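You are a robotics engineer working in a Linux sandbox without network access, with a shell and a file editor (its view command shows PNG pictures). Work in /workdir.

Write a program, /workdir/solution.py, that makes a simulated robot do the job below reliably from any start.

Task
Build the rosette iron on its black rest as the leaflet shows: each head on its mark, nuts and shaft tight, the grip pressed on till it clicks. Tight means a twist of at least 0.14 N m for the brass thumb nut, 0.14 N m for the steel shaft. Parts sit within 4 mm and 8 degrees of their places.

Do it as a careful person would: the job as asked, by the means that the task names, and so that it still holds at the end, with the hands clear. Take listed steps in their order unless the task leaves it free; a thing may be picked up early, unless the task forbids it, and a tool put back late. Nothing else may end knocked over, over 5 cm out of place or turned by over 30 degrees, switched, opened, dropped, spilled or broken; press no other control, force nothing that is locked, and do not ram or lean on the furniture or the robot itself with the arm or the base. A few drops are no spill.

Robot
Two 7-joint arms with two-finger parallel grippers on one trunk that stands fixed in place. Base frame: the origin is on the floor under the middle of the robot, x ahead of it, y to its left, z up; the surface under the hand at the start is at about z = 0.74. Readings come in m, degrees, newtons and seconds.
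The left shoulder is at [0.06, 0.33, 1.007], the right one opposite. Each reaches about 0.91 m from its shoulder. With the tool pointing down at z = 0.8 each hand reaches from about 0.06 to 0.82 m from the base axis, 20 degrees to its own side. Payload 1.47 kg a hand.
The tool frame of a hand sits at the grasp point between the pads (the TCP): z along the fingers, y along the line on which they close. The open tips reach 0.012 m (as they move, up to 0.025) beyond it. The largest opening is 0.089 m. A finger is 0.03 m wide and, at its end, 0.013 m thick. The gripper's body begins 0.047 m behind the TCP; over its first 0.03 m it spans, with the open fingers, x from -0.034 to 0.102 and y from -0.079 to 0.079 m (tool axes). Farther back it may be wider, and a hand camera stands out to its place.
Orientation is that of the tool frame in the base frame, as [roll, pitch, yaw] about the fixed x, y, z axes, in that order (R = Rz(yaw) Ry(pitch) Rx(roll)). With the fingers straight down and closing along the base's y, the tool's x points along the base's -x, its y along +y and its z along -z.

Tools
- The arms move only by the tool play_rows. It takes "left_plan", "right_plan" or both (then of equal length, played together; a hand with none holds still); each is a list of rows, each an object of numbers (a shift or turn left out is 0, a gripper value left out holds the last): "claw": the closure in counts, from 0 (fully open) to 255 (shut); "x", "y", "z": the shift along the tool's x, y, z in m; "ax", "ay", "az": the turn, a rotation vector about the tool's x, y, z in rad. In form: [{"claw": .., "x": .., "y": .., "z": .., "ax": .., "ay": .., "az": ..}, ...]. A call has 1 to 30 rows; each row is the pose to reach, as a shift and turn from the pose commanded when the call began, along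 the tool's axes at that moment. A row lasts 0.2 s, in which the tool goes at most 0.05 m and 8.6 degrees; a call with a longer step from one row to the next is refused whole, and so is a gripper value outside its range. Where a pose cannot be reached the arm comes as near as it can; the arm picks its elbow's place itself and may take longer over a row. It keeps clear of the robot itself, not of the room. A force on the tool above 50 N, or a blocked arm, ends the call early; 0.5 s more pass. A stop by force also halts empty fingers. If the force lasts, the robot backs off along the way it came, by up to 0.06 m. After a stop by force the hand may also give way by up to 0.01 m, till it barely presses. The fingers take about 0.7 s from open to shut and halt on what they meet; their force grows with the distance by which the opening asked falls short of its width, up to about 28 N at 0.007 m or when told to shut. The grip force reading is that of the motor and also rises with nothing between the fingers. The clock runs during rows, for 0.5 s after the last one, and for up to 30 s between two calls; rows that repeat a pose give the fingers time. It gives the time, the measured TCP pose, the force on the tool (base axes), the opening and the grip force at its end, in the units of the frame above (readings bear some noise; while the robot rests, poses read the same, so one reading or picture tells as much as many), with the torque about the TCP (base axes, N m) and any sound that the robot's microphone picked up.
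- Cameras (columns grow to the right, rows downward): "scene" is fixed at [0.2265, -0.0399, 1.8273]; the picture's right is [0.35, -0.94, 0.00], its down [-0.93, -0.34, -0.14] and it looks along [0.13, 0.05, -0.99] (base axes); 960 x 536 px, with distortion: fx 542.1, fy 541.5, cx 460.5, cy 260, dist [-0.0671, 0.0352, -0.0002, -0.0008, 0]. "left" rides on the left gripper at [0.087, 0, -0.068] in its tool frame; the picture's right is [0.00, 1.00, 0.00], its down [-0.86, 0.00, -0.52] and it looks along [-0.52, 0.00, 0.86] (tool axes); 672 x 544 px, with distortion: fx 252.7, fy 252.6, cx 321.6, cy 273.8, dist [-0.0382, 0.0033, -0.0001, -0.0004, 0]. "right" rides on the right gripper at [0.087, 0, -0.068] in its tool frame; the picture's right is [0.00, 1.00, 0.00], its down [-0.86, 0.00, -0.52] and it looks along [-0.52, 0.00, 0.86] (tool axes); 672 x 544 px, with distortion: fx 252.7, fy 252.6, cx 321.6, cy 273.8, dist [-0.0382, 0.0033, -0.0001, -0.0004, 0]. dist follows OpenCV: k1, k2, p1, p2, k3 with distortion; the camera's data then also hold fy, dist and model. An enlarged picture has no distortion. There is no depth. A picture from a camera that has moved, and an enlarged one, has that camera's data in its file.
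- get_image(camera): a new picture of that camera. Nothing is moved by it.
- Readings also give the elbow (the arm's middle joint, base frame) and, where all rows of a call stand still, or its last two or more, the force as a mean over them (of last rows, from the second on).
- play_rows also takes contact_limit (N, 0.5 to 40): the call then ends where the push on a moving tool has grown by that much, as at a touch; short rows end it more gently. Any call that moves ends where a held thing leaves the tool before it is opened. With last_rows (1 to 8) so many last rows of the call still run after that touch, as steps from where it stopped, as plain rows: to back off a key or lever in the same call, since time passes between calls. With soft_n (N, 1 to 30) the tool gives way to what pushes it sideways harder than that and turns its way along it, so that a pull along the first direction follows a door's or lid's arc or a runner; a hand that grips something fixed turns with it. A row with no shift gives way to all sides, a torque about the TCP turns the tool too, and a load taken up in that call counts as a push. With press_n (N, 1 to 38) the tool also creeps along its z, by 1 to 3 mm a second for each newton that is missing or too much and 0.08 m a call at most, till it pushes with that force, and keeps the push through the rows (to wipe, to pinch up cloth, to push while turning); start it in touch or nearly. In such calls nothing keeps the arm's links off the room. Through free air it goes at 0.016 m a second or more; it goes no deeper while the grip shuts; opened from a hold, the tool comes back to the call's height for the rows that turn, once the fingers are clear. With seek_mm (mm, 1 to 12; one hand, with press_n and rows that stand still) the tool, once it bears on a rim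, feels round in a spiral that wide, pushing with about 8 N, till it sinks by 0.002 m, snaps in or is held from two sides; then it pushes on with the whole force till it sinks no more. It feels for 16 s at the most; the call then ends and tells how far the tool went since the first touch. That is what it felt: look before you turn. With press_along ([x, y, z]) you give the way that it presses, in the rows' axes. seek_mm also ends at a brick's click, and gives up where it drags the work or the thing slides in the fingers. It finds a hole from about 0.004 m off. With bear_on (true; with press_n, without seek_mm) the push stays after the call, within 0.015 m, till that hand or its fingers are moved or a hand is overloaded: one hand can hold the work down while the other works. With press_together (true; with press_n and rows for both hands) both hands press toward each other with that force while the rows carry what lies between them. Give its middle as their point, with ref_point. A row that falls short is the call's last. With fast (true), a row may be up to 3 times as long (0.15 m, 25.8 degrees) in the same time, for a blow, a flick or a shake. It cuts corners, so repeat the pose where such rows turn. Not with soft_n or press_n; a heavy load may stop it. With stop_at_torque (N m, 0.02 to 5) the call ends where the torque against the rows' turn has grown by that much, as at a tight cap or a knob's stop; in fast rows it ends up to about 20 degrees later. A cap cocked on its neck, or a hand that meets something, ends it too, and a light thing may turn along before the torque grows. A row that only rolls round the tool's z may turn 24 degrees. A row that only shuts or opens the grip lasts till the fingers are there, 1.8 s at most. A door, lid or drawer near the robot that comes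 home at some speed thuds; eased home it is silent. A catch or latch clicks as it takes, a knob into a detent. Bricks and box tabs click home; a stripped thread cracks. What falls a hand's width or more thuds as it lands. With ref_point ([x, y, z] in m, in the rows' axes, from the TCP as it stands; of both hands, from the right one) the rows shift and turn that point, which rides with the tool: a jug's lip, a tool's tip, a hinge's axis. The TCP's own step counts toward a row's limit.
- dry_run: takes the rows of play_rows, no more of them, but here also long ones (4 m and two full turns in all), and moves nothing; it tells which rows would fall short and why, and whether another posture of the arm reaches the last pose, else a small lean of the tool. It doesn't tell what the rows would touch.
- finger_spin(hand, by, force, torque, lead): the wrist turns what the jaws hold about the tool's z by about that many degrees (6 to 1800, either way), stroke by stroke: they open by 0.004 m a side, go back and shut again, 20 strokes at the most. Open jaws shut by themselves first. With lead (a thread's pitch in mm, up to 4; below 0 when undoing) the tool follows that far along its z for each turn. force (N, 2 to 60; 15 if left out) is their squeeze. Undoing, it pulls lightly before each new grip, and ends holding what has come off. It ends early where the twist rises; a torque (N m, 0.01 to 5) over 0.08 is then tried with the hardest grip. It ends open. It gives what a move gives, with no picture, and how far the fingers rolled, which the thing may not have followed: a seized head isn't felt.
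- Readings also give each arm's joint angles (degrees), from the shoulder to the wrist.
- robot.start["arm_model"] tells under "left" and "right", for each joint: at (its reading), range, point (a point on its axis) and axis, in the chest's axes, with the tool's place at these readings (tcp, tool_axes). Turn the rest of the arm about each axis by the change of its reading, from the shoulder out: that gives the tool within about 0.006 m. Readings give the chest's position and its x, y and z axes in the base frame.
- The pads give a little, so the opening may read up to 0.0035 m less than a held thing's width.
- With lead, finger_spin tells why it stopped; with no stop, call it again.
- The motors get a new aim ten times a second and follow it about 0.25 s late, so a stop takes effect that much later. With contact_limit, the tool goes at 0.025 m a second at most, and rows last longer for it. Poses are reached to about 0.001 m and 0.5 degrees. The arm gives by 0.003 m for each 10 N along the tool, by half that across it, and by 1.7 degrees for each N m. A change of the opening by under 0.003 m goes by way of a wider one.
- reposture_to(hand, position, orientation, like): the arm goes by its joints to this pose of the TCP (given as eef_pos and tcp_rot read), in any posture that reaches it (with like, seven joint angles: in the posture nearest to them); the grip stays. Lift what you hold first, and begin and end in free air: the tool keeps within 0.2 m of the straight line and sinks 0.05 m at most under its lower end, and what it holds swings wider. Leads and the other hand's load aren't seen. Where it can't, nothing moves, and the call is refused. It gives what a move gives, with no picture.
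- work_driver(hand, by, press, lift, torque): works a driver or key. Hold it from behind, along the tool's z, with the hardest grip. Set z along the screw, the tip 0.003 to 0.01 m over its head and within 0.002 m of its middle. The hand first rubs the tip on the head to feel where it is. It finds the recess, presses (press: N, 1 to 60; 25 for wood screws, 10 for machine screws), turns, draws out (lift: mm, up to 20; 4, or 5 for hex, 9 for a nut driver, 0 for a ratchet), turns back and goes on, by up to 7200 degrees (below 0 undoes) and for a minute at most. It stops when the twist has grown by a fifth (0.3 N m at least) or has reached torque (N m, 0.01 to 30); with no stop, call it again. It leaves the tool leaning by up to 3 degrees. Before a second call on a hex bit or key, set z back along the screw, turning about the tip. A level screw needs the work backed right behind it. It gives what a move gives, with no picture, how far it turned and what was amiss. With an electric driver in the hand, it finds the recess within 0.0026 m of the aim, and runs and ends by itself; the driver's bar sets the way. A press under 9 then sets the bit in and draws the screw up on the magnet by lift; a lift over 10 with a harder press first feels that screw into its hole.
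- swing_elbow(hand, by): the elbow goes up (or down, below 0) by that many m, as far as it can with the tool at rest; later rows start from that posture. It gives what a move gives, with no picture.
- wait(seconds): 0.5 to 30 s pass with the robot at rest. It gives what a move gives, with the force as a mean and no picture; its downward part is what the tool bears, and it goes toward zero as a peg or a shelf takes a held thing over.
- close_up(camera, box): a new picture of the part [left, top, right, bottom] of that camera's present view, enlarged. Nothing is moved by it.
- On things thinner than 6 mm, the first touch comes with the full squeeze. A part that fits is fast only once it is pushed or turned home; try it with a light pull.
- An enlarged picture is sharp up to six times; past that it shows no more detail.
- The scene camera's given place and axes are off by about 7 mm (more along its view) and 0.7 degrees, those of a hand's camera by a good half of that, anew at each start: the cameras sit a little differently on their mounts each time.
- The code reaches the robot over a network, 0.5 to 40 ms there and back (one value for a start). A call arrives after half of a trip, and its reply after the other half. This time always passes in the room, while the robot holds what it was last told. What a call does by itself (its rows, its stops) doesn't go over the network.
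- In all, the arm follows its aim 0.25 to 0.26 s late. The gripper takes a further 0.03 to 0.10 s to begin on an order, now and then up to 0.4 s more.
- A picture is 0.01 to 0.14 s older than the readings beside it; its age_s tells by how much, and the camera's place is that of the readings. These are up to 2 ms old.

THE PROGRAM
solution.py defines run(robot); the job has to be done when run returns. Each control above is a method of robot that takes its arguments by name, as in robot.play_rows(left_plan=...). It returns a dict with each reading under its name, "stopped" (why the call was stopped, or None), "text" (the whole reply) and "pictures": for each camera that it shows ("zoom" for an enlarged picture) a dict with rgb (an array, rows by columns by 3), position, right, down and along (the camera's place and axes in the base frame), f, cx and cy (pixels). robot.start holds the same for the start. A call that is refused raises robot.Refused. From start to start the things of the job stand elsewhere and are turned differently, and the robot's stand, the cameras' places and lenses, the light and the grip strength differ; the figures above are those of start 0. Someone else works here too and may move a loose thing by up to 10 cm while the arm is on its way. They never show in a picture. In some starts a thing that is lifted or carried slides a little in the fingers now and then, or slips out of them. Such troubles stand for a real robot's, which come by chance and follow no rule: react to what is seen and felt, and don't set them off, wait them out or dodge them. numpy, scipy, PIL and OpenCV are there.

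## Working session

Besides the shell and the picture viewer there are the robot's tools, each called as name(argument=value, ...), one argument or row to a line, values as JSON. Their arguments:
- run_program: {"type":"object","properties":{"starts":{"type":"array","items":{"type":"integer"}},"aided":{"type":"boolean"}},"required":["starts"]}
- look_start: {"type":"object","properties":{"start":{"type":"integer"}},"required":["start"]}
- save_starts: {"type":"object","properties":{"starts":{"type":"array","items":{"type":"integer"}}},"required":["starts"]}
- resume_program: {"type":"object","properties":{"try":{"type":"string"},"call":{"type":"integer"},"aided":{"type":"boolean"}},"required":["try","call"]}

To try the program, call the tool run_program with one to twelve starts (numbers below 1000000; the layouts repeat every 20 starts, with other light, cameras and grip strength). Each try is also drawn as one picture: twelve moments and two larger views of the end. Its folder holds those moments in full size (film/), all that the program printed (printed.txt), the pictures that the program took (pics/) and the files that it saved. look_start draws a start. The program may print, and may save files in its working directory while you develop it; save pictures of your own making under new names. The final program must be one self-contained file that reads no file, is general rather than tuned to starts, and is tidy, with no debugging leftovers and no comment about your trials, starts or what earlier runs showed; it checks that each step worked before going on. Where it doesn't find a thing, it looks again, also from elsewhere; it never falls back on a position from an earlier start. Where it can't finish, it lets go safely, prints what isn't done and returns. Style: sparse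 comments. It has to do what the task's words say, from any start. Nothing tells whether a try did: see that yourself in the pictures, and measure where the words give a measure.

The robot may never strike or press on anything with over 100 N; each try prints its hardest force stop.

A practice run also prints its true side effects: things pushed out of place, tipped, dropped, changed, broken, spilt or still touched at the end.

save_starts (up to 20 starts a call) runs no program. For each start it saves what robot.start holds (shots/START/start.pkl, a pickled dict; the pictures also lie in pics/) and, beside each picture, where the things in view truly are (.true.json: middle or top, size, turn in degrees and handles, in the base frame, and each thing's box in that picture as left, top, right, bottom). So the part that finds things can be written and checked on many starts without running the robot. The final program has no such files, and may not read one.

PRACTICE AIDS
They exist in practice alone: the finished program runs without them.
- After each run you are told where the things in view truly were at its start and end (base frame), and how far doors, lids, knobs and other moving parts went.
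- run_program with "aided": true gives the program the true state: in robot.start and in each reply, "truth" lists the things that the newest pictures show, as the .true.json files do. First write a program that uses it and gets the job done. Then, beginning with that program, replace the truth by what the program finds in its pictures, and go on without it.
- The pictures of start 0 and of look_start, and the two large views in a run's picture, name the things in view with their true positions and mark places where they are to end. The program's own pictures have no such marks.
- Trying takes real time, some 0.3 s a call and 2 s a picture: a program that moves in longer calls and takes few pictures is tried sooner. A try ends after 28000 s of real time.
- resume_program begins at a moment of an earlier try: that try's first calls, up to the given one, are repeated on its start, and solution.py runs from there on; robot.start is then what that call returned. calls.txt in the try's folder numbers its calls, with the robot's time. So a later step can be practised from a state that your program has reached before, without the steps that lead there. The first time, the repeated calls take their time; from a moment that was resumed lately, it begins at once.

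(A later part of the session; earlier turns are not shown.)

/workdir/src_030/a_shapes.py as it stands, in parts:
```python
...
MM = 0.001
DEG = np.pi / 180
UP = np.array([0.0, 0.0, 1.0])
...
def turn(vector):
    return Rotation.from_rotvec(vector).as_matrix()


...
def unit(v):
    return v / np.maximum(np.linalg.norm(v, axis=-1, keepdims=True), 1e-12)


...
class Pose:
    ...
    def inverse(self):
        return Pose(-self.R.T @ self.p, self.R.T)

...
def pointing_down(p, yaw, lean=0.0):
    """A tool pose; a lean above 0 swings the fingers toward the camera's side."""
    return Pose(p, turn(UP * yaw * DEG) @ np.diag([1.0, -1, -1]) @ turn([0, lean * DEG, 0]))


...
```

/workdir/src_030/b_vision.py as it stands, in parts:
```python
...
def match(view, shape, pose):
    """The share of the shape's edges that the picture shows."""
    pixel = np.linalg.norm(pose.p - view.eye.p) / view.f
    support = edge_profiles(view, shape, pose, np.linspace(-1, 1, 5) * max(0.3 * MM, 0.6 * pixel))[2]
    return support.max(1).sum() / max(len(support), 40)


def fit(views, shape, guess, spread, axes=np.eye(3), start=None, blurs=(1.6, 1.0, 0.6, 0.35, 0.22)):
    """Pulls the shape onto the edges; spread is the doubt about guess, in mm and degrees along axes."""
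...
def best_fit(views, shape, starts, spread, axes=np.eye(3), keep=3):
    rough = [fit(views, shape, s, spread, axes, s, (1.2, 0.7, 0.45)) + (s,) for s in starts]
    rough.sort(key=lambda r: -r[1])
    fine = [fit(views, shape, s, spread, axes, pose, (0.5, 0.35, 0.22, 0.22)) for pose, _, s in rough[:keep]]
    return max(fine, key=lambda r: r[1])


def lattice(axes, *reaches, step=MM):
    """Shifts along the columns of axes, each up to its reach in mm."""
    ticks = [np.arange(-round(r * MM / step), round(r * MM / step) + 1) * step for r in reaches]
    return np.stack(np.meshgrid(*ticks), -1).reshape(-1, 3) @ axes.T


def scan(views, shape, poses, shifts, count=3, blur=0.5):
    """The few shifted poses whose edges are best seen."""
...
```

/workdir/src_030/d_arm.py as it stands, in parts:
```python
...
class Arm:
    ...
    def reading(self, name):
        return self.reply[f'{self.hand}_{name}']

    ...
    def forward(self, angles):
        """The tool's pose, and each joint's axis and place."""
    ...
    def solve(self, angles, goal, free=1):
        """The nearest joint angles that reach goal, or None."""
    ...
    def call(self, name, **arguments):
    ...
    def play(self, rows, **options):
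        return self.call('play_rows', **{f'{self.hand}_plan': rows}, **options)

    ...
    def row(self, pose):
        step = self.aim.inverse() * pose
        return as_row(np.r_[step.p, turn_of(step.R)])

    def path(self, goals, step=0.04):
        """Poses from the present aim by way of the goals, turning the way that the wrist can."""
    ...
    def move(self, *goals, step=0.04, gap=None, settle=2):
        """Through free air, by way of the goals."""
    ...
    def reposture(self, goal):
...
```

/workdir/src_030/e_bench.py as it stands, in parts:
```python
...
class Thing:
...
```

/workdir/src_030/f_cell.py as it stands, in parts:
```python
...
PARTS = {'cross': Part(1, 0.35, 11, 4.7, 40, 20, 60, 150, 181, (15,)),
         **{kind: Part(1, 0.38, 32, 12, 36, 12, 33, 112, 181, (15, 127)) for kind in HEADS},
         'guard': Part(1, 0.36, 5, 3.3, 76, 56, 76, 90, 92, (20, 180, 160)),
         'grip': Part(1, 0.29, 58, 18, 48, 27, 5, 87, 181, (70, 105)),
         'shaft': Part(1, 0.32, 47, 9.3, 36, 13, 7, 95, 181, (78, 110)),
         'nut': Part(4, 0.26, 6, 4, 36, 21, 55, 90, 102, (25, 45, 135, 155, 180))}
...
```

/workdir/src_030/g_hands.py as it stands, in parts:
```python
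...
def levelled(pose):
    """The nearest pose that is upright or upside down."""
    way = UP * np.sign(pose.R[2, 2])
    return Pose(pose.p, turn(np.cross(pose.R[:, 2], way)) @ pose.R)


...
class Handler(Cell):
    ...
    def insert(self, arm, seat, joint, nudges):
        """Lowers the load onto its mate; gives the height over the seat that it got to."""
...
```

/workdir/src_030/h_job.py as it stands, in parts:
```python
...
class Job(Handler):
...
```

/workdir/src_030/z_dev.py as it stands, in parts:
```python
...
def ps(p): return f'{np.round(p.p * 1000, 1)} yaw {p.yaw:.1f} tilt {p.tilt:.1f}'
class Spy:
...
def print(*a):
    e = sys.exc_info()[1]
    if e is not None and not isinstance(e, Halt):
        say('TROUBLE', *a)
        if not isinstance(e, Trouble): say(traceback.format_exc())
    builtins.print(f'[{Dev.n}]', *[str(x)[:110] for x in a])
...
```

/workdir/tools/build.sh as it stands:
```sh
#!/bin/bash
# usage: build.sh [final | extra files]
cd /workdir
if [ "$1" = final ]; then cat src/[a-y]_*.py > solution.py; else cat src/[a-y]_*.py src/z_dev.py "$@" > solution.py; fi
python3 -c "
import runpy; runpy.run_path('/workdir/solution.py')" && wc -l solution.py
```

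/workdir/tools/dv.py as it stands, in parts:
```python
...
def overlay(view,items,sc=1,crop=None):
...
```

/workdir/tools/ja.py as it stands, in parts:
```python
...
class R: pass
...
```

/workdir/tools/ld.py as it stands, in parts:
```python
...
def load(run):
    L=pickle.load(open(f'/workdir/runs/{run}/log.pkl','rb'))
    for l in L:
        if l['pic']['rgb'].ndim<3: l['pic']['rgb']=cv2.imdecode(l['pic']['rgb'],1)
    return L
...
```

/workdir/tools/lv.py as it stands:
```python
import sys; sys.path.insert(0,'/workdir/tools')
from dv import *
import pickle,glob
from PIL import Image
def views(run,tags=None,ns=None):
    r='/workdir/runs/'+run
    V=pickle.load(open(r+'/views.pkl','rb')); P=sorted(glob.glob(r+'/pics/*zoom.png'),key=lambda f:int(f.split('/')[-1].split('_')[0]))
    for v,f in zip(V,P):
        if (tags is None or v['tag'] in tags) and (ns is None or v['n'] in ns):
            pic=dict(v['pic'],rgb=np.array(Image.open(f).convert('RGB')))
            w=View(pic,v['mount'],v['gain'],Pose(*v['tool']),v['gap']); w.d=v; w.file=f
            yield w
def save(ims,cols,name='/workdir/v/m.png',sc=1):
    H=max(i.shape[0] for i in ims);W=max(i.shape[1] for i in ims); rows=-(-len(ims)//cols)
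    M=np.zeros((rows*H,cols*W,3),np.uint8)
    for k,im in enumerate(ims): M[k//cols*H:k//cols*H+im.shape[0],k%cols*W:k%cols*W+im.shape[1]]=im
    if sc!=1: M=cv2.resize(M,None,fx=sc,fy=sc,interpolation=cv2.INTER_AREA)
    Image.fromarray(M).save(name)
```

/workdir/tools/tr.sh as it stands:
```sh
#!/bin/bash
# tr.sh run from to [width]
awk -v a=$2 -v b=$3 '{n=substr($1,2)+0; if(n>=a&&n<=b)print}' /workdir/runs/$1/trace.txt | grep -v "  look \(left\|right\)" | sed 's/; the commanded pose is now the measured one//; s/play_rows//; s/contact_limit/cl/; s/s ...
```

View /workdir/runs/030_start102/film.png

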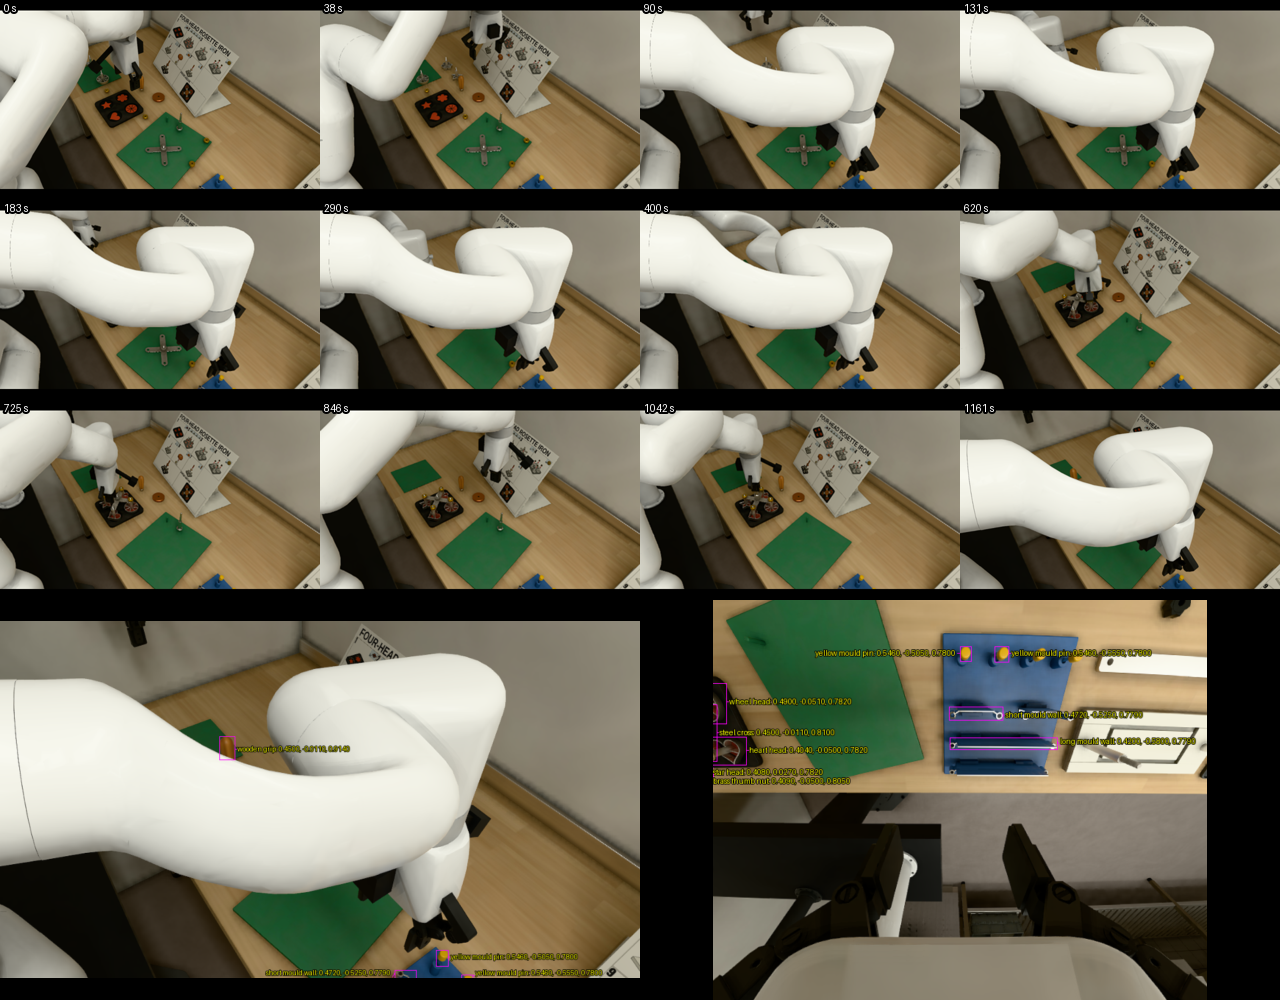

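```bash
cd /workdir; cat > tools/elb.py <<'E'
import sys,re; sys.path.insert(0,'/workdir/tools')
from ja import *
pat=re.compile(r'\[(\d+) \d+\]\s+([lr]) (\w+) (\d+) (\{.*?\})?\s*\[([-\d. ]+)\] \[([-\d., ]+)\] F .* q \[([-\d, ]+)\](.*)')
def moves(runs):
    for f in sorted(glob.glob(f'/workdir/runs/{runs}_*/trace.txt')):
        run=f.split('/')[-2]; last={}
        for l in open(f):
            m=pat.match(l)
            if not m: continue
            p=Pose(np.array(m[6].split(),float)*MM,Rotation.from_euler('xyz',np.array(m[7].split(','),float),degrees=True).as_matrix()); q=np.array(m[8].split(','),float)
            if m[2] in last: yield run,int(m[1]),m[2],m[3],int(m[4]),last[m[2]],(p,q),m[9]
            last[m[2]]=(p,q)
r=R(); r.start=pickle.load(open('/workdir/shots/0/start.pkl','rb')); ARMS={a.hand[0]:a for a in Job(r).arms}
def swivel(arm,q):
    _,ax,pt=arm.forward(q); s,e,w=pt[1],pt[3],pt[5]; u=unit(w-s); v=unit(e-s-u*((e-s)@u)); up=unit(UP-u*u[2]); return np.arctan2(-arm.side*np.cross(up,v)@u,v@up)/DEG
if __name__=='__main__':
    out=[]
    for run,n,h,name,rows,(p0,q0),(p1,q1),txt in moves('0[23][0-9]'):
        if name!='play_rows' or np.linalg.norm(p1.p-p0.p)<0.1: continue
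        arm=ARMS[h]; arm.aim=p0; q=q0
        for pose in arm.path([p1]):
            q=arm.solve(q,pose)
            if q is None: break
        if q is not None: out.append((run,n,h,rows,p0,q0,p1,q1,q,'leant' in txt))
    pickle.dump([(a,b,c,d,e.p,e.R,f,g.p,g.R,h,i,j) for a,b,c,d,e,f,g,h,i,j in out],open('/tmp/elb.pkl','wb'))
    D=np.array([ARMS[o[2]].side*(swivel(ARMS[o[2]],o[7])-swivel(ARMS[o[2]],o[8]))*ARMS[o[2]].side for o in out])
    print(len(out),np.percentile(D,[0,1,5,25,50,75,95,99,100]))
    for k in np.argsort(-np.abs(D))[:40]:
        run,n,h,rows,p0,q0,p1,q1,q,ln=out[k]; a=ARMS[h]
        print(run[1:3],run[9:],n,h,rows,p0.p.round(2),p1.p.round(2),q0.astype(int)[:6],q1.astype(int)[:6],'model q3',int(q[2]),'sw',[int(swivel(a,x)) for x in (q0,q1,q)],'LEANT'*ln)
E
timeout 500 python3 tools/elb.py
```

```text
5318 [-58.596  -2.301  -1.132  -0.216   0.027   0.301   1.179   2.465  62.361]
22 77 782 r 14 [ 0.72 -0.37  0.82] [ 0.42 -0.49  1.04] [ 29  60 -53  72  46  69] [ 48 -35 -55 121 -29  82] model q3 -134 sw [-43, 38, -24] 
22 72 377 r 17 [ 0.39 -0.32  0.77] [0.49 0.05 0.88] [ 89 -13 -93 156 -31  27] [ 80  34 -47  98  27  60] model q3 -121 sw [12, -24, 33] 
28 22 279 l 20 [0.41 0.03 0.86] [0.42 0.17 0.95] [-27  19  69 127 -24  49] [-99  25 128 134 -22  63] model q3 55 sw [18, 22, -26] LEANT
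22 77 505 r 21 [ 0.48 -0.33  0.78] [ 0.51 -0.25  0.83] [ 48  24 -60 141  85  54] [ 48  54 -25  82 -23 101] model q3 -66 sw [-20, -20, -63] 
30 93 109 l 12 [ 0.44 -0.1   0.86] [0.33 0.05 0.93] [  6  39  54  97 -36  63] [-75  22 126 136 -22  60] model q3 57 sw [31, 20, -22] LEANT
27 78 207 r 17 [ 0.63 -0.35  0.77] [ 0.68 -0.48  0.82] [ 12  29 -13 117  14  23] [-12  30  -4 111 100  26] model q3 57 sw [-6, -1, 39] 
23 63 57 l 17 [0.42 0.48 1.04] [ 0.4  -0.08  0.9 ] [-22 -17  -1 123   0  75] [ 63  45 -11  64  -7 102] model q3 39 sw [0, -7, 30] 
27 59 293 r 15 [ 0.59 -0.12  0.77] [ 0.62 -0.27  0.82] [ 20  32   3 108  -5  38] [ 26  22 -19 123 -97  16] model q3 -65 sw [1, -7, -37] 
27 79 409 r 15 [ 0.59 -0.12  0.77] [ 0.62 -0.27  0.82] [ 22  32   1 108  -4  37] [ 28  22 -22 123 -94  16] model q3 -64 sw [0, -8, -35] 
30 98 213 r 14 [ 0.63 -0.35  0.77] [ 0.68 -0.48  0.82] [  9  29 -11 117  11  22] [-46  36  34 110  89   9] model q3 56 sw [-5, 19, 39] 
22 63 196 l 14 [0.37 0.03 0.77] [ 0.39 -0.07  0.83] [  7  14  34 144   8  16] [ 36  50  32  74 -32  98] model q3 14 sw [7, 24, 10] 
22 77 535 r 21 [ 0.51 -0.3   0.78] [ 0.44 -0.24  0.83] [ -3  30  -6 112  33  67] [ 12  18  34 143 -82  80] model q3 -5 sw [-2, 9, -1] 
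22 77 608 r 21 [ 0.48 -0.24  0.78] [ 0.4  -0.21  0.83] [  5  29  -6 114  29  68] [  9  16  45 149 -80  82] model q3 5 sw [-2, 11, 1] 
25 72 666 r 16 [0.32 0.12 0.77] [0.61 0.08 0.82] [ 64  27   1 116 -28  41] [23 59  7 55 26 74] model q3 17 sw [0, 6, 14] 
24 63 193 l 19 [0.37 0.03 0.77] [ 0.4  -0.06  0.83] [ 18  13  24 144  19  15] [31 42 18 81  1 85] model q3 5 sw [5, 12, 3] 
27 43 218 l 16 [0.37 0.03 0.77] [ 0.45 -0.04  0.83] [ 28  13  14 143  19  18] [38 45  9 74 -5 88] model q3 -2 sw [3, 6, -1] 
26 72 374 r 19 [ 0.39 -0.32  0.77] [0.45 0.15 0.85] [ 20   0 -18 158   0  22] [44 35  9 88 -6 58] model q3 -3 sw [0, 5, -2] 
20 43 271 l 14 [0.43 0.04 0.77] [0.43 0.   0.89] [ 50  19 -12 131  19  28] [ 73  14 -19 117 -33  59] model q3 -41 sw [-3, -4, -11] 
25 72 388 r 18 [ 0.44 -0.31  0.77] [0.45 0.15 0.85] [ -4   8   7 147  -2  25] [ 32  37  25  88 -17  59] model q3 13 sw [0, 14, 8] 
22 77 661 r 21 [ 0.67 -0.28  0.77] [ 0.67 -0.37  0.83] [ 79  86 -66 113  51  13] [ 18  53 -50  82  68  86] model q3 -43 sw [-73, -37, -31] 
20 43 279 l 13 [ 0.35 -0.1   0.82] [ 0.41 -0.04  1.01] [ 92  52 -21  84 -36  88] [ 20   6  27 103  -3  72] model q3 -21 sw [-16, 3, -2] 
27 64 525 r 21 [ 0.61 -0.27  0.78] [ 0.66 -0.4   0.82] [-27  64  29  67  16  88] [  0  40   4  87 -35  65] model q3 -4 sw [25, 2, -3] 
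20 22 735 r 19 [ 0.4  -0.12  0.76] [ 0.44 -0.22  0.84] [ 13  11  18 144  -8  26] [ 16  40  13  91 -21 105] model q3 4 sw [3, 8, 2] 
24 80 348 r 17 [ 0.32 -0.42  0.77] [ 0.44 -0.05  0.88] [ 41 -20 -70 165 -42  29] [ 73   9 -37 124   7  49] model q3 -56 sw [18, -5, -10] 
30 93 65 l 7 [0.56 0.3  1.03] [0.36 0.31 1.03] [ -3   4   7 102   0  74] [  4 -36   0 138   0  78] model q3 5 sw [0, 0, -4] 
22 77 680 r 11 [ 0.67 -0.31  0.77] [ 0.69 -0.35  0.91] [ 76  84 -63 116  46   5] [ 49  37 -60 104  53  42] model q3 -54 sw [-70, -32, -27] 
22 71 61 l 8 [0.35 0.06 1.03] [0.56 0.06 1.03] [-23 -29  53 121  24  79] [-17  28  61  83 -25  83] model q3 66 sw [-30, 28, 32] 
27 26 413 r 8 [ 0.44 -0.05  0.86] [ 0.49 -0.19  1.  ] [ 96  19 -62 124  22  49] [ 94 -14 -70 116 -15  70] model q3 -72 sw [-17, 15, 19] 
29 90 169 l 12 [0.42 0.28 1.04] [0.36 0.   1.01] [-18 -24  22 127   9  76] [-34 -27  70 116  26  76] model q3 69 sw [-12, -30, -26] 
27 78 47 l 8 [0.36 0.06 1.03] [0.56 0.07 1.03] [-24 -29  54 121  23  78] [-18  29  62  83 -26  83] model q3 66 sw [-30, 29, 33] 
24 68 189 r 15 [ 0.31 -0.05  0.77] [0.49 0.18 0.88] [  2   9  44 148 -15  26] [ 27  51  39  66 -31  73] model q3 34 sw [6, 29, 25] 
24 77 405 r 17 [ 0.48 -0.03  0.91] [ 0.42 -0.49  1.04] [ 56  13 -23 112   6  56] [ 51 -37 -57 120 -31  84] model q3 -55 sw [-5, 41, 37] 
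29 89 199 r 8 [ 0.66 -0.21  1.01] [ 0.45 -0.21  1.01] [-22  35  50  73 -27  84] [-42 -21  51 122  17  72] model q3 54 sw [29, -20, -24] 
24 80 112 l 17 [0.3  0.27 0.79] [ 0.36 -0.05  0.83] [ -8 -28  34 176  27  26] [  5  26  51 116 -26  56] model q3 56 sw [-15, 20, 24] 
20 22 515 l 17 [0.41 0.03 0.86] [0.42 0.33 1.04] [-24  18  67 127 -23  48] [-55 -34  42 127  23  81] model q3 44 sw [17, -31, -35] 
27 73 85 l 13 [0.26 0.11 0.79] [ 0.36 -0.02  0.83] [ -2 -16  55 163  27  29] [ -2  16  52 129 -18  43] model q3 59 sw [-13, 12, 16] 
22 77 463 r 17 [ 0.65 -0.36  0.77] [ 0.61 -0.33  0.9 ] [  3  31  -6 117 -54  15] [ 16  11  -7 123 -60  40] model q3 -24 sw [-3, -1, -5] 
29 81 407 r 14 [ 0.42 -0.33  1.04] [ 0.72 -0.08  0.94] [-33 -26  27 127  12  77] [  6  49  33  58 -35  72] model q3 37 sw [-16, 25, 28] 
20 43 524 l 12 [ 0.4  -0.03  0.78] [ 0.41 -0.02  0.89] [ 27  27  20 116 -13  45] [ 8 29 34 97  6 77] model q3 39 sw [8, 16, 19] 
20 22 304 l 7 [0.56 0.2  0.84] [0.58 0.19 1.01] [ -5  11  12 141 -43  -3] [-25  16  47  95 -12  74] model q3 54 sw [2, 13, 16] 
```

```bash
cd /workdir; grep -l "dry_run" runs/*/calls.txt exp/*.py 2>/dev/null | head; grep -h -i -A3 "dry" runs/00*/printed.txt | cut -c1-400 | head -20; sed -n 108,112p runs/030_start93/calls.txt | cut -c1-300; cat > /tmp/a4.py <<'E'
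import sys; sys.path.insert(0,'/workdir/tools')
from elb import *
a=ARMS['l']; print(a.model['range'])
for q,p0,goal in (([6,39,54,97,-36,63,-18],Pose([.4375,-.1032,.8629],Rotation.from_euler('xyz',[-179.7,.9,-90],degrees=True).as_matrix()),Pose([.2645,.1124,.985],Rotation.from_euler('xyz',[179.8,12,-77.3],degrees=True).as_matrix())),):
    a.aim=p0; q=np.array(q,float)
    for pose in a.path([goal],0.03):
        q=a.solve(q,pose); pt=a.forward(q)[2]
        print(pose.p,q.round(),round(swivel(a,q)),pt[3],pt[5])
print(a.forward([-75,22,126,136,-22,60,-19])[2][[3,5]])
E
timeout 100 python3 /tmp/a4.py; tools/tr.sh 028_start22 276 281 250
```

```text
runs/003_start2/calls.txt
exp/e1.py
108 168.8 s close_up
109 172.7 s play_rows
110 174.4 s play_rows
111 175.5 s play_rows
112 176.6 s play_rows
[[-175.0, 175.0], [-116.0, 118.0], [-175.0, 175.0], [-3.0, 181.0], [-175.0, 175.0], [-95.0, 178.0], [-175.0, 175.0]]
[ 0.422 -0.084  0.874] [  2.  35.  57. 102. -34.  63. -18.] 29 [0.248 0.279 1.232] [ 0.397 -0.02   1.123]
[ 0.406 -0.064  0.885] [ -2.  30.  60. 107. -31.  63. -18.] 26 [0.23  0.291 1.248] [ 0.381 -0.005  1.135]
[ 0.39  -0.044  0.896] [ -7.  25.  63. 112. -27.  63. -18.] 23 [0.208 0.301 1.264] [0.364 0.009 1.147]
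[ 0.375 -0.025  0.907] [-13.  19.  68. 116. -22.  63. -20.] 18 [0.18  0.308 1.279] [0.346 0.023 1.159]
[ 0.359 -0.005  0.918] [-21.  10.  74. 120. -14.  63. -24.] 11 [0.141 0.308 1.293] [0.326 0.035 1.171]
[0.343 0.014 0.929] [-32. -10.  79. 124.   6.  64. -40.] -10 [0.054 0.266 1.298] [0.294 0.037 1.182]
[0.327 0.034 0.941] [-22. -18.  67. 127.  13.  67. -45.] -19 [0.013 0.258 1.292] [0.274 0.046 1.193]
[0.312 0.054 0.952] [-17. -25.  61. 130.  17.  71. -48.] -25 [-0.021  0.257  1.284] [0.257 0.057 1.204]
[0.296 0.073 0.963] [-14. -30.  56. 132.  19.  75. -50.] -30 [-0.049  0.259  1.275] [0.24  0.069 1.215]
[0.28  0.093 0.974] [-11. -35.  51. 134.  20.  79. -51.] -34 [-0.073  0.264  1.265] [0.224 0.081 1.226]
[0.265 0.112 0.985] [ -8. -40.  47. 136.  20.  83. -52.] -38 [-0.096  0.269  1.254] [0.208 0.094 1.236]
[[0.122 0.398 1.29 ]
 [0.291 0.112 1.176]]
[276 550] l 2 [410.5 31.5 827.3] [179.8, 0.2, -131.5] F [-0.2, -0.1, 0.0] Mz -0.01 gap 0.0307 q [-22, 23, 64, 128, -30, 46, -70] 
[277 550] HEAD star l -0.2 [126.0, 122.0]
[278 552] l 4 [411.6 32.3 858.6] [179.8, 0.2, -131.5] F [-0.1, -0.2, 0.2] Mz 0.0 gap 0.0307 q [-27, 19, 69, 127, -24, 49, -74] 
[278 552] DONE star nut cpu 125
[278 552] STEP place wheel nut
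[279 555] l 20 [415.6 174.3 951.8] [-179.8, -0.2, -68.6] F [-0.1, 0.3, -0.3] Mz 0.02 gap 0.0307 q [-99, 25, 128, 134, -22, 63, -27] the left forearm leant on something, up to 19 N | stop 11 : the arm was blocked (forearm on something outside)
[279 555] TROUBLE a nut on the wheel head: the left arm did not get through: stop 11 : the arm was blocked (forearm on something outside)
[280 557] r 6 [ 379.3 -519.3 1160. ] [180.0, -0.1, -0.1] F [0.5, 0.0, -0.1] Mz 0.0 gap 0.032 q [-10, -19, -16, 103, -5, 95, -25] 
[281 562] l 21 {'cl': 6} [ 416. 173.9 1032.4] [-179.8, -0.3, -68.6] F [0.4, -0.1, 0.6] Mz 0.03 gap 0.0307 q [-99, 28, 133, 123, -21, 77, -26] the left forearm leant on something, up to 14 N
```

```bash
cd /workdir; grep -l swing_elbow exp/*.py runs/*/calls.txt; cat > exp/sw.py <<'E'


def run(robot):
    job = Job(Spy(robot))
    for arm in job.arms:
        arm.reposture(pointing_down([0.44, arm.pose.p[1] + 0.08 * arm.side, 1.04], 90 * arm.side))
    L, Rr = job.arms
    Rr.move(pointing_down([0.42, -0.55, 1.04], 0))
    def show(tag, arm):
        builtins.print(tag, round(arm.reply['t'], 1), ps(arm.pose), np.round(arm.reading('joint angles')).astype(int).tolist(), arm.reading('elbow'), arm.reply['stopped'], [x[:150] for x in arm.reply['text'].split('\n') if not x.startswith(('t:', 'left_', 'right_', 'chest'))])
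    for goal in (([0.44, 0.28, 1.04], 0), ([0.44, -0.1, 0.95], -90), ([0.3, 0.1, 1.0], -30), ([0.4, 0.35, 0.92], 0), ([0.41, 0.03, 0.92], -60), ([0.65, 0.25, 0.92], 30)):
        L.move(pointing_down(*goal)); show('at', L)
        try:
            L.call('swing_elbow', hand='left', by=0.15); show('  up', L)
            L.play([L.row(L.aim)] * 2); show('  hold', L)
        except Trouble as e: builtins.print(e)
    L.move(pointing_down([0.42, 0.3, 1.04], 0))
    for goal in (([0.44, 0.1, 0.95], 90), ([0.35, -0.4, 1.0], 0), ([0.6, -0.4, 0.95], 0)):
        Rr.move(pointing_down(*goal)); show('at', Rr)
        try:
            Rr.call('swing_elbow', hand='right', by=0.15); show('  up', Rr)
        except Trouble as e: builtins.print(e)
E
tools/build.sh exp/sw.py
```

```text
2255 solution.py
```

```bash
cd /workdir; sed -i 's/L.move(pointing_down(\[0.42, 0.3, 1.04\], 0))/L.move(pointing_down([0.42, 0.5, 1.04], 0))/' exp/sw.py; tools/build.sh exp/sw.py; tail -9 solution.py
```

```text
2255 solution.py
            L.call('swing_elbow', hand='left', by=0.15); show('  up', L)
            L.play([L.row(L.aim)] * 2); show('  hold', L)
        except Trouble as e: builtins.print(e)
    L.move(pointing_down([0.42, 0.5, 1.04], 0))
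    for goal in (([0.44, 0.1, 0.95], 90), ([0.35, -0.4, 1.0], 0), ([0.6, -0.4, 0.95], 0)):
        Rr.move(pointing_down(*goal)); show('at', Rr)
        try:
            Rr.call('swing_elbow', hand='right', by=0.15); show('  up', Rr)
        except Trouble as e: builtins.print(e)
```

run_program(
  starts=[61],
  aided=true,
)

```text
start 61: the program ran to its end; ended at 65 s after 35 calls; force stops 0; side effects: none; picture: runs/031_start61/film.png
truly, at the start (base frame, m): star head middle [0.638, 0.17, 0.773], turned 166.0 degrees; heart head middle [0.433, 0.445, 0.778], turned -95.0 degrees; wheel head middle [0.654, 0.266, 0.773], turned -11.0 degrees; flower head middle [0.635, 0.081, 0.773], turned -178.0 degrees; steel cross middle [0.484, -0.016, 0.763], turned -78.0 degrees; copper splash guard middle [0.474, -0.176, 0.753], turned 112.0 degrees; brass thumb nut middle [0.549, -0.204, 0.754], turned 149.0 degrees; brass thumb nut middle [0.385, 0.142, 0.746], turned 155.0 degrees; brass thumb nut middle [0.796, -0.11, 0.746], turned -91.0 degrees; brass thumb nut middle [0.721, -0.14, 0.746], turned 41.0 degrees; steel shaft middle [0.61, -0.081, 0.799], turned -87.0 degrees; wooden grip middle [0.678, -0.26, 0.782], turned 58.0 degrees; green drying board middle [0.511, -0.098, 0.759], turned -87.0 degrees; black iron rest middle [0.5, 0.14, 0.746], turned -90.0 degrees; short mould wall middle [0.522, -0.375, 0.779], turned -90.0 degrees; yellow mould pin middle [0.596, -0.355, 0.78], turned -90.0 degrees
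truly, at the end (base frame, m): star head middle [0.638, 0.17, 0.773], turned 166.0 degrees; heart head middle [0.433, 0.445, 0.778], turned -95.0 degrees; wheel head middle [0.654, 0.266, 0.773], turned -11.0 degrees; flower head middle [0.635, 0.081, 0.773], turned -178.0 degrees; steel cross middle [0.484, -0.016, 0.763], turned -78.0 degrees; copper splash guard middle [0.474, -0.176, 0.753], turned 112.0 degrees; brass thumb nut middle [0.549, -0.204, 0.754], turned 149.0 degrees; brass thumb nut middle [0.385, 0.142, 0.746], turned 155.0 degrees; brass thumb nut middle [0.796, -0.11, 0.746], turned -91.0 degrees; brass thumb nut middle [0.721, -0.14, 0.746], turned 41.0 degrees; steel shaft middle [0.61, -0.081, 0.799], turned -87.0 degrees; wooden grip middle [0.678, -0.26, 0.782], turned 58.0 degrees; yellow mould pin middle [0.596, -0.405, 0.78], turned -90.0 degrees; yellow mould pin middle [0.596, -0.355, 0.78], turned -90.0 degrees; yellow mould pin middle [0.596, -0.455, 0.78], turned -90.0 degrees; short mould wall middle [0.522, -0.375, 0.779], turned -90.0 degrees
48.4 920.5] yaw -0.1 tilt 179.8 [19, -24, -21, 147, -10, 56, 5] [-0.0045, 0.3729, 1.295] None ['left hand out of reach, approached as far as the arm can: row 1']
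  hold 33.7 [399.5 348.4 920.5] yaw -0.1 tilt 179.8 [19, -24, -21, 147, -10, 56, 5] [-0.0045, 0.3729, 1.295] None ["left joints allow a turn about the tool's z of: [220.0, -180.0]"]
at 36.2 [409.8  30.2 920.3] yaw -59.8 tilt 179.8 [43, 1, -3, 124, 0, 55, -19] [0.1035, 0.2891, 1.2962] None ["left joints allow a turn about the tool's z of: [150.0, -190.0]"]
  up 37.0 [409.9  30.5 920.4] yaw -59.7 tilt 179.8 [43, 1, -3, 124, 0, 55, -19] [0.1045, 0.2931, 1.3004] None ['left hand out of reach, approached as far as the arm can: row 1']
  hold 37.9 [409.9  30.5 920.4] yaw -59.7 tilt 179.8 [43, 1, -3, 124, 0, 55, -19] [0.1045, 0.2931, 1.3004] None ["left joints allow a turn about the tool's z of: [150.0, -190.0]"]
at 43.3 [649.7 250.7 920.6] yaw 30.1 tilt 179.7 [27, 28, -25, 90, 13, 65, 30] [0.2292, 0.2649, 1.2422] None ["left joints allow a turn about the tool's z of: [220.0, -160.0]"]
  up 44.1 [649.8 250.7 920.5] yaw 30.1 tilt 179.7 [27, 28, -25, 90, 13, 65, 30] [0.2292, 0.2649, 1.2422] None ['left hand out of reach, approached as far as the arm can: row 1']
  hold 45.0 [649.8 250.7 920.6] yaw 30.1 tilt 179.7 [27, 28, -25, 90, 13, 65, 30] [0.2292, 0.2649, 1.2422] None ["left joints allow a turn about the tool's z of: [220.0, -160.0]"]
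at 54.2 [440.5 100.  950.9] yaw 90.0 tilt 179.8 [52, 21, -5, 93, 2, 66, -43] [0.1558, -0.2116, 1.2645] None ["right joints allow a turn about the tool's z of: [250.0, -140.0]"]
  up 55.1 [440.5  99.7 950.9] yaw 90.0 tilt 179.8 [52, 21, -5, 93, 2, 66, -43] [0.1558, -0.2116, 1.2645] None ['right hand out of reach, approached as far as the arm can: row 1']
at 58.6 [ 350.5 -400.9  999. ] yaw 0.1 tilt 179.7 [18, -39, -25, 142, -16, 75, 2] [-0.0742, -0.3989, 1.2647] None ["right joints allow a turn about the tool's z of: [270.0, -240.0]"]
  up 59.5 [ 350.6 -400.6  998.8] yaw 0.2 tilt 179.8 [12, -38, -20, 143, -13, 74, -1] [-0.074, -0.3763, 1.2681] None ['right hand out of reach, approached as far as the arm can: row 1']
at 64.0 [ 600.4 -399.1  949.6] yaw 0.1 tilt 179.8 [14, 16, -24, 101, 7, 64, -12] [0.1891, -0.3201, 1.2762] None ["right joints allow a turn about the tool's z of: [220.0, -170.0]"]
  up 64.8 [ 600.4 -399.1  949.6] yaw 0.1 tilt 179.8 [14, 16, -24, 101, 7, 64, -12] [0.1891, -0.3201, 1.2762] None ['right hand out of reach, approached as far as the arm can: row 1']
```

```bash
cd /workdir; tools/build.sh; cut -c1-190 runs/031_start61/printed.txt | head -14
```

```text
2233 solution.py
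at 17.5 [ 439.5  280.2 1038.9] yaw 0.0 tilt 179.8 [22, -19, -13, 124, -4, 75, 11] [0.0215, 0.3583, 1.2998] None ["left joints allow a turn about the tool's z of: [240.0, -170.0]"]
  up 18.4 [ 439.5  280.1 1038.8] yaw 0.0 tilt 179.8 [22, -19, -13, 124, -4, 75, 11] [0.0215, 0.3583, 1.2998] None ['left hand out of reach, approached as far as the arm can: row 1']
  hold 19.2 [ 439.5  280.1 1038.9] yaw 0.0 tilt 179.8 [22, -19, -13, 124, -4, 75, 11] [0.0215, 0.3583, 1.2998] None ["left joints allow a turn about the tool's z of: [240.0, -170.0]"]
at 22.4 [ 439.3 -101.5  949.2] yaw -89.9 tilt 180.0 [46, 21, 3, 93, -1, 66, -40] [0.1624, 0.2188, 1.2612] None ["left joints allow a turn about the tool's z of: [140.0, -250.0]"]
  up 23.2 [ 439.3 -101.3  949.2] yaw -89.9 tilt 180.0 [46, 21, 3, 93, -1, 66, -40] [0.1624, 0.2188, 1.2612] None ['left hand out of reach, approached as far as the arm can: row 1']
  hold 24.1 [ 439.3 -101.3  949.2] yaw -89.9 tilt 180.0 [46, 21, 3, 93, -1, 66, -40] [0.1624, 0.2188, 1.2612] None ["left joints allow a turn about the tool's z of: [140.0, -250.0]"]
at 27.7 [299.9  99.3 997.7] yaw -30.0 tilt 179.9 [41, -28, 2, 138, 1, 70, 13] [-0.0077, 0.3896, 1.291] None ["left joints allow a turn about the tool's z of: [260.0, -220.0]"]
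  up 28.5 [299.9  99.3 997.7] yaw -30.0 tilt 179.9 [41, -28, 2, 138, 1, 70, 13] [-0.0077, 0.3896, 1.291] None ['left hand out of reach, approached as far as the arm can: row 1']
  hold 29.4 [299.9  99.3 997.7] yaw -30.0 tilt 179.9 [41, -28, 2, 138, 1, 70, 13] [-0.0077, 0.3896, 1.291] None ["left joints allow a turn about the tool's z of: [260.0, -220.0]"]
at 32.0 [399.6 348.6 920.4] yaw -0.1 tilt 179.8 [19, -24, -21, 147, -10, 56, 5] [-0.0045, 0.3729, 1.295] None ["left joints allow a turn about the tool's z of: [220.0, -180.0]"]
  up 32.8 [399.5 348.4 920.5] yaw -0.1 tilt 179.8 [19, -24, -21, 147, -10, 56, 5] [-0.0045, 0.3729, 1.295] None ['left hand out of reach, approached as far as the arm can: row 1']
  hold 33.7 [399.5 348.4 920.5] yaw -0.1 tilt 179.8 [19, -24, -21, 147, -10, 56, 5] [-0.0045, 0.3729, 1.295] None ["left joints allow a turn about the tool's z of: [220.0, -180.0]"]
at 36.2 [409.8  30.2 920.3] yaw -59.8 tilt 179.8 [43, 1, -3, 124, 0, 55, -19] [0.1035, 0.2891, 1.2962] None ["left joints allow a turn about the tool's z of: [150.0, -190.0]"]
  up 37.0 [409.9  30.5 920.4] yaw -59.7 tilt 179.8 [43, 1, -3, 124, 0, 55, -19] [0.1045, 0.2931, 1.3004] None ['left hand out of reach, approached as far as the arm can: row 1']
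```

```bash
cd /workdir; cat > /tmp/a5.py <<'E'
import sys; sys.path.insert(0,'/workdir/tools')
from elb import *
out=[];tot=0
for run,n,h,name,rows,(p0,q0),(p1,q1),txt in moves('0[23][0-9]'):
    if name!='play_rows' or np.linalg.norm(p1.p-p0.p)<0.05: continue
    tot+=1
    if max(abs(q0[2]),abs(q1[2]))<42: continue
    arm=ARMS[h]; arm.aim=p0; q=q0; d=[np.hypot(q[1],90-abs(q[2]))]
    for pose in arm.path([p1]):
        q=arm.solve(q,pose)
        if q is None: break
        d.append(np.hypot(q[1],90-abs(q[2])))
    if q is not None: out.append((min(d),run[1:3]+run[9:],n,h,q0[:3].astype(int),q1[:3].astype(int),q[:3].astype(int),'LEANT'*('leant' in txt)))
out.sort(key=lambda o:o[0]); print(tot,[(k,sum(o[0]<k for o in out)) for k in (20,25,30,35,40,45)])
for o in out[:45]: print(round(o[0]),*o[1:])
E
timeout 500 python3 /tmp/a5.py
```

```text
7692 [(20, np.int64(80)), (25, np.int64(117)), (30, np.int64(188)), (35, np.int64(256)), (40, np.int64(332)), (45, np.int64(466))]
9 2826 337 r [  90  -13 -109] [ 90  -6 -46] [ 91  -6 -47] 
9 2277 595 r [-47 -17 109] [-41  15 108] [-37  18 105] 
9 2989 281 l [-45  14  73] [-67  11  96] [-70   3  98] 
10 2726 413 r [ 96  19 -62] [ 94 -14 -70] [ 97 -17 -72] 
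10 2990 328 l [-18  18  69] [-34   9  85] [-32   8  83] 
11 2822 279 l [-27  19  69] [-99  25 128] [-38 -27  55] LEANT
12 2022 515 l [-24  18  67] [-55 -34  42] [-58 -36  44] 
12 2982 458 l [-5 42 58] [-56 -35  43] [-57 -36  43] 
12 2277 782 r [ 29  60 -53] [ 48 -35 -55] [ 101   25 -134] 
13 2981 327 l [-58   7  79] [-51 -13  69] [-52 -14  70] 
13 2272 377 r [ 89 -13 -93] [ 80  34 -47] [ 175  -39 -121] 
13 2990 48 l [-6 28 62] [-22 -29  53] [-25 -30  55] 
14 2778 44 l [-8 28 63] [-24 -29  54] [-25 -29  54] 
14 2989 203 r [-42 -21  51] [ 9 46 52] [ 7 47 54] 
14 2991 110 l [-18  19  69] [-30  11  82] [-29  10  80] 
14 2773 38 l [-16   2  76] [-6 31 63] [-6 32 64] 
14 3098 40 l [-7 28 62] [-24 -29  54] [-25 -30  55] 
14 2981 775 r [-40 -18  57] [11 44 52] [ 9 45 54] 
14 2778 47 l [-24 -29  54] [-18  29  62] [-20  31  66] 
14 3093 58 l [-8 28 64] [-23 -28  53] [-24 -29  54] 
15 3081 443 l [-40  20  67] [-51   9  78] [-51   9  78] 
15 2877 471 l [-54 -15 101] [-76 -20 107] [-74 -22 104] 
15 3081 444 l [-51   9  78] [ 9 32 54] [ 9 32 54] 
15 2773 40 l [-6 31 63] [-24 -28  56] [-24 -28  56] 
16 2773 36 l [-20  -7  71] [-16   2  76] [-14   1  74] 
16 2877 469 l [-30 -19  75] [-54 -15 101] [-55 -12 102] 
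16 2981 750 l [-44 -14  26] [-34   5  74] [-34   5  75] 
16 2777 501 l [-44 -21  60] [-16  40  54] [-16  41  56] 
16 2470 54 l [-7 27 62] [-23 -29  53] [-24 -30  54] 
16 2271 59 l [-7 27 63] [-23 -29  53] [-24 -30  54] 
16 2877 484 l [-74 -21 104] [-53 -33  41] [-50 -32  39] 
16 2271 61 l [-23 -29  53] [-17  28  61] [-19  31  66] 
16 2722 478 l [-20  18  71] [-45 -30  35] [-47 -30  36] 
16 2480 206 l [-29   3  74] [17 44 50] [16 45 50] 
16 30101 383 l [-56  16  86] [ 7 31 56] [ 7 30 55] 
17 2990 51 l [-22 -29  53] [-17  29  62] [-18  30  65] 
17 2061 431 r [-30 -26  24] [20 37 55] [18 38 57] 
17 2275 286 r [-56 -20  62] [-57  16  62] [-58  17  64] 
17 2468 276 l [-21  12  60] [-34 -16  57] [-38 -17  60] 
17 2470 50 l [-14  -5  72] [-8 27 63] [-8 27 64] 
17 2480 271 l [-21  23  63] [-60 -37  46] [-60 -37  46] 
17 30101 382 l [-44  24  72] [-56  16  86] [-56  16  85] 
17 2470 57 l [-23 -29  53] [-17  28  61] [-18  29  64] 
17 3098 38 l [-15  -4  72] [-7 28 62] [-8 28 63] 
18 2990 46 l [-14  -4  72] [-6 28 62] [-7 29 63] 
```

```bash
cd /workdir; grep -h "leant" runs/*/trace.txt | grep -c reposture; grep -h "reposture_to" runs/0[23]*/trace.txt | wc -l; cat > /tmp/a6.py <<'E'
import sys; sys.path.insert(0,'/workdir/tools')
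from ja import *
ims=[]
for w in views('030_start102',['present'],(431,518)):
    k,p,R_=w.d['load']; load=Thing(k,Pose(p,R_)); axes=w.tool.R; part=PARTS[k]
    taken=w.tool*load.pose
    pose,score=fit([w],load.shape,taken,(0.8,0.5,0.4,0.5,0.7,2),axes)
    sunk,ss=fit([w],load.shape,taken,(0.6,0.5,4,0.5,0.7,2),levelled(w.tool).R)
    pinch=Pose(load.pose.out(UP*part.pinch*MM))
    swung=[w.tool*pinch*Pose([0,0,0],turn([0,pitch*DEG,0]))*pinch.inverse()*load.pose for pitch in range(-24,25,4)]
    slide=18; shifts=lattice(axes,5,0,slide+3)-slide*MM*UP
    slid,sc=best_fit([w],load.shape,scan([w],load.shape,swung,shifts,5),(3,.5,3,.5,4,2),axes)
    for n,q,s in (('prior',taken,match(w,load.shape,taken)),('fit',pose,score),('sunk',sunk,ss),('slid',slid,sc)):
        h=w.tool.inverse()*q; print(w.d['n'],n,h.p*1e3,round(h.tilt,1),round(s,3))
    ims+=[overlay(w,[(load.shape,q)],1.5,480) for q in (taken,pose,slid)]
save(ims,3)
E
timeout 100 python3 /tmp/a6.py
```

```text
0
265
431 prior [ 0.973 -0.219 62.285] 179.9 0.166
431 fit [-0.047 -0.301 62.096] 179.0 0.196
431 sunk [ 0.955 -0.349 60.088] 178.8 0.21
431 slid [ 4.439 -0.127 61.444] 177.9 0.293
518 prior [ 0.134 -1.253 63.102] 179.8 0.098
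518 fit [ 1.671 -0.098 63.154] 179.8 0.278
518 sunk [ 1.202 -0.049 63.973] 179.8 0.275
518 slid [ 1.553 -0.051 64.201] 179.0 0.28
```

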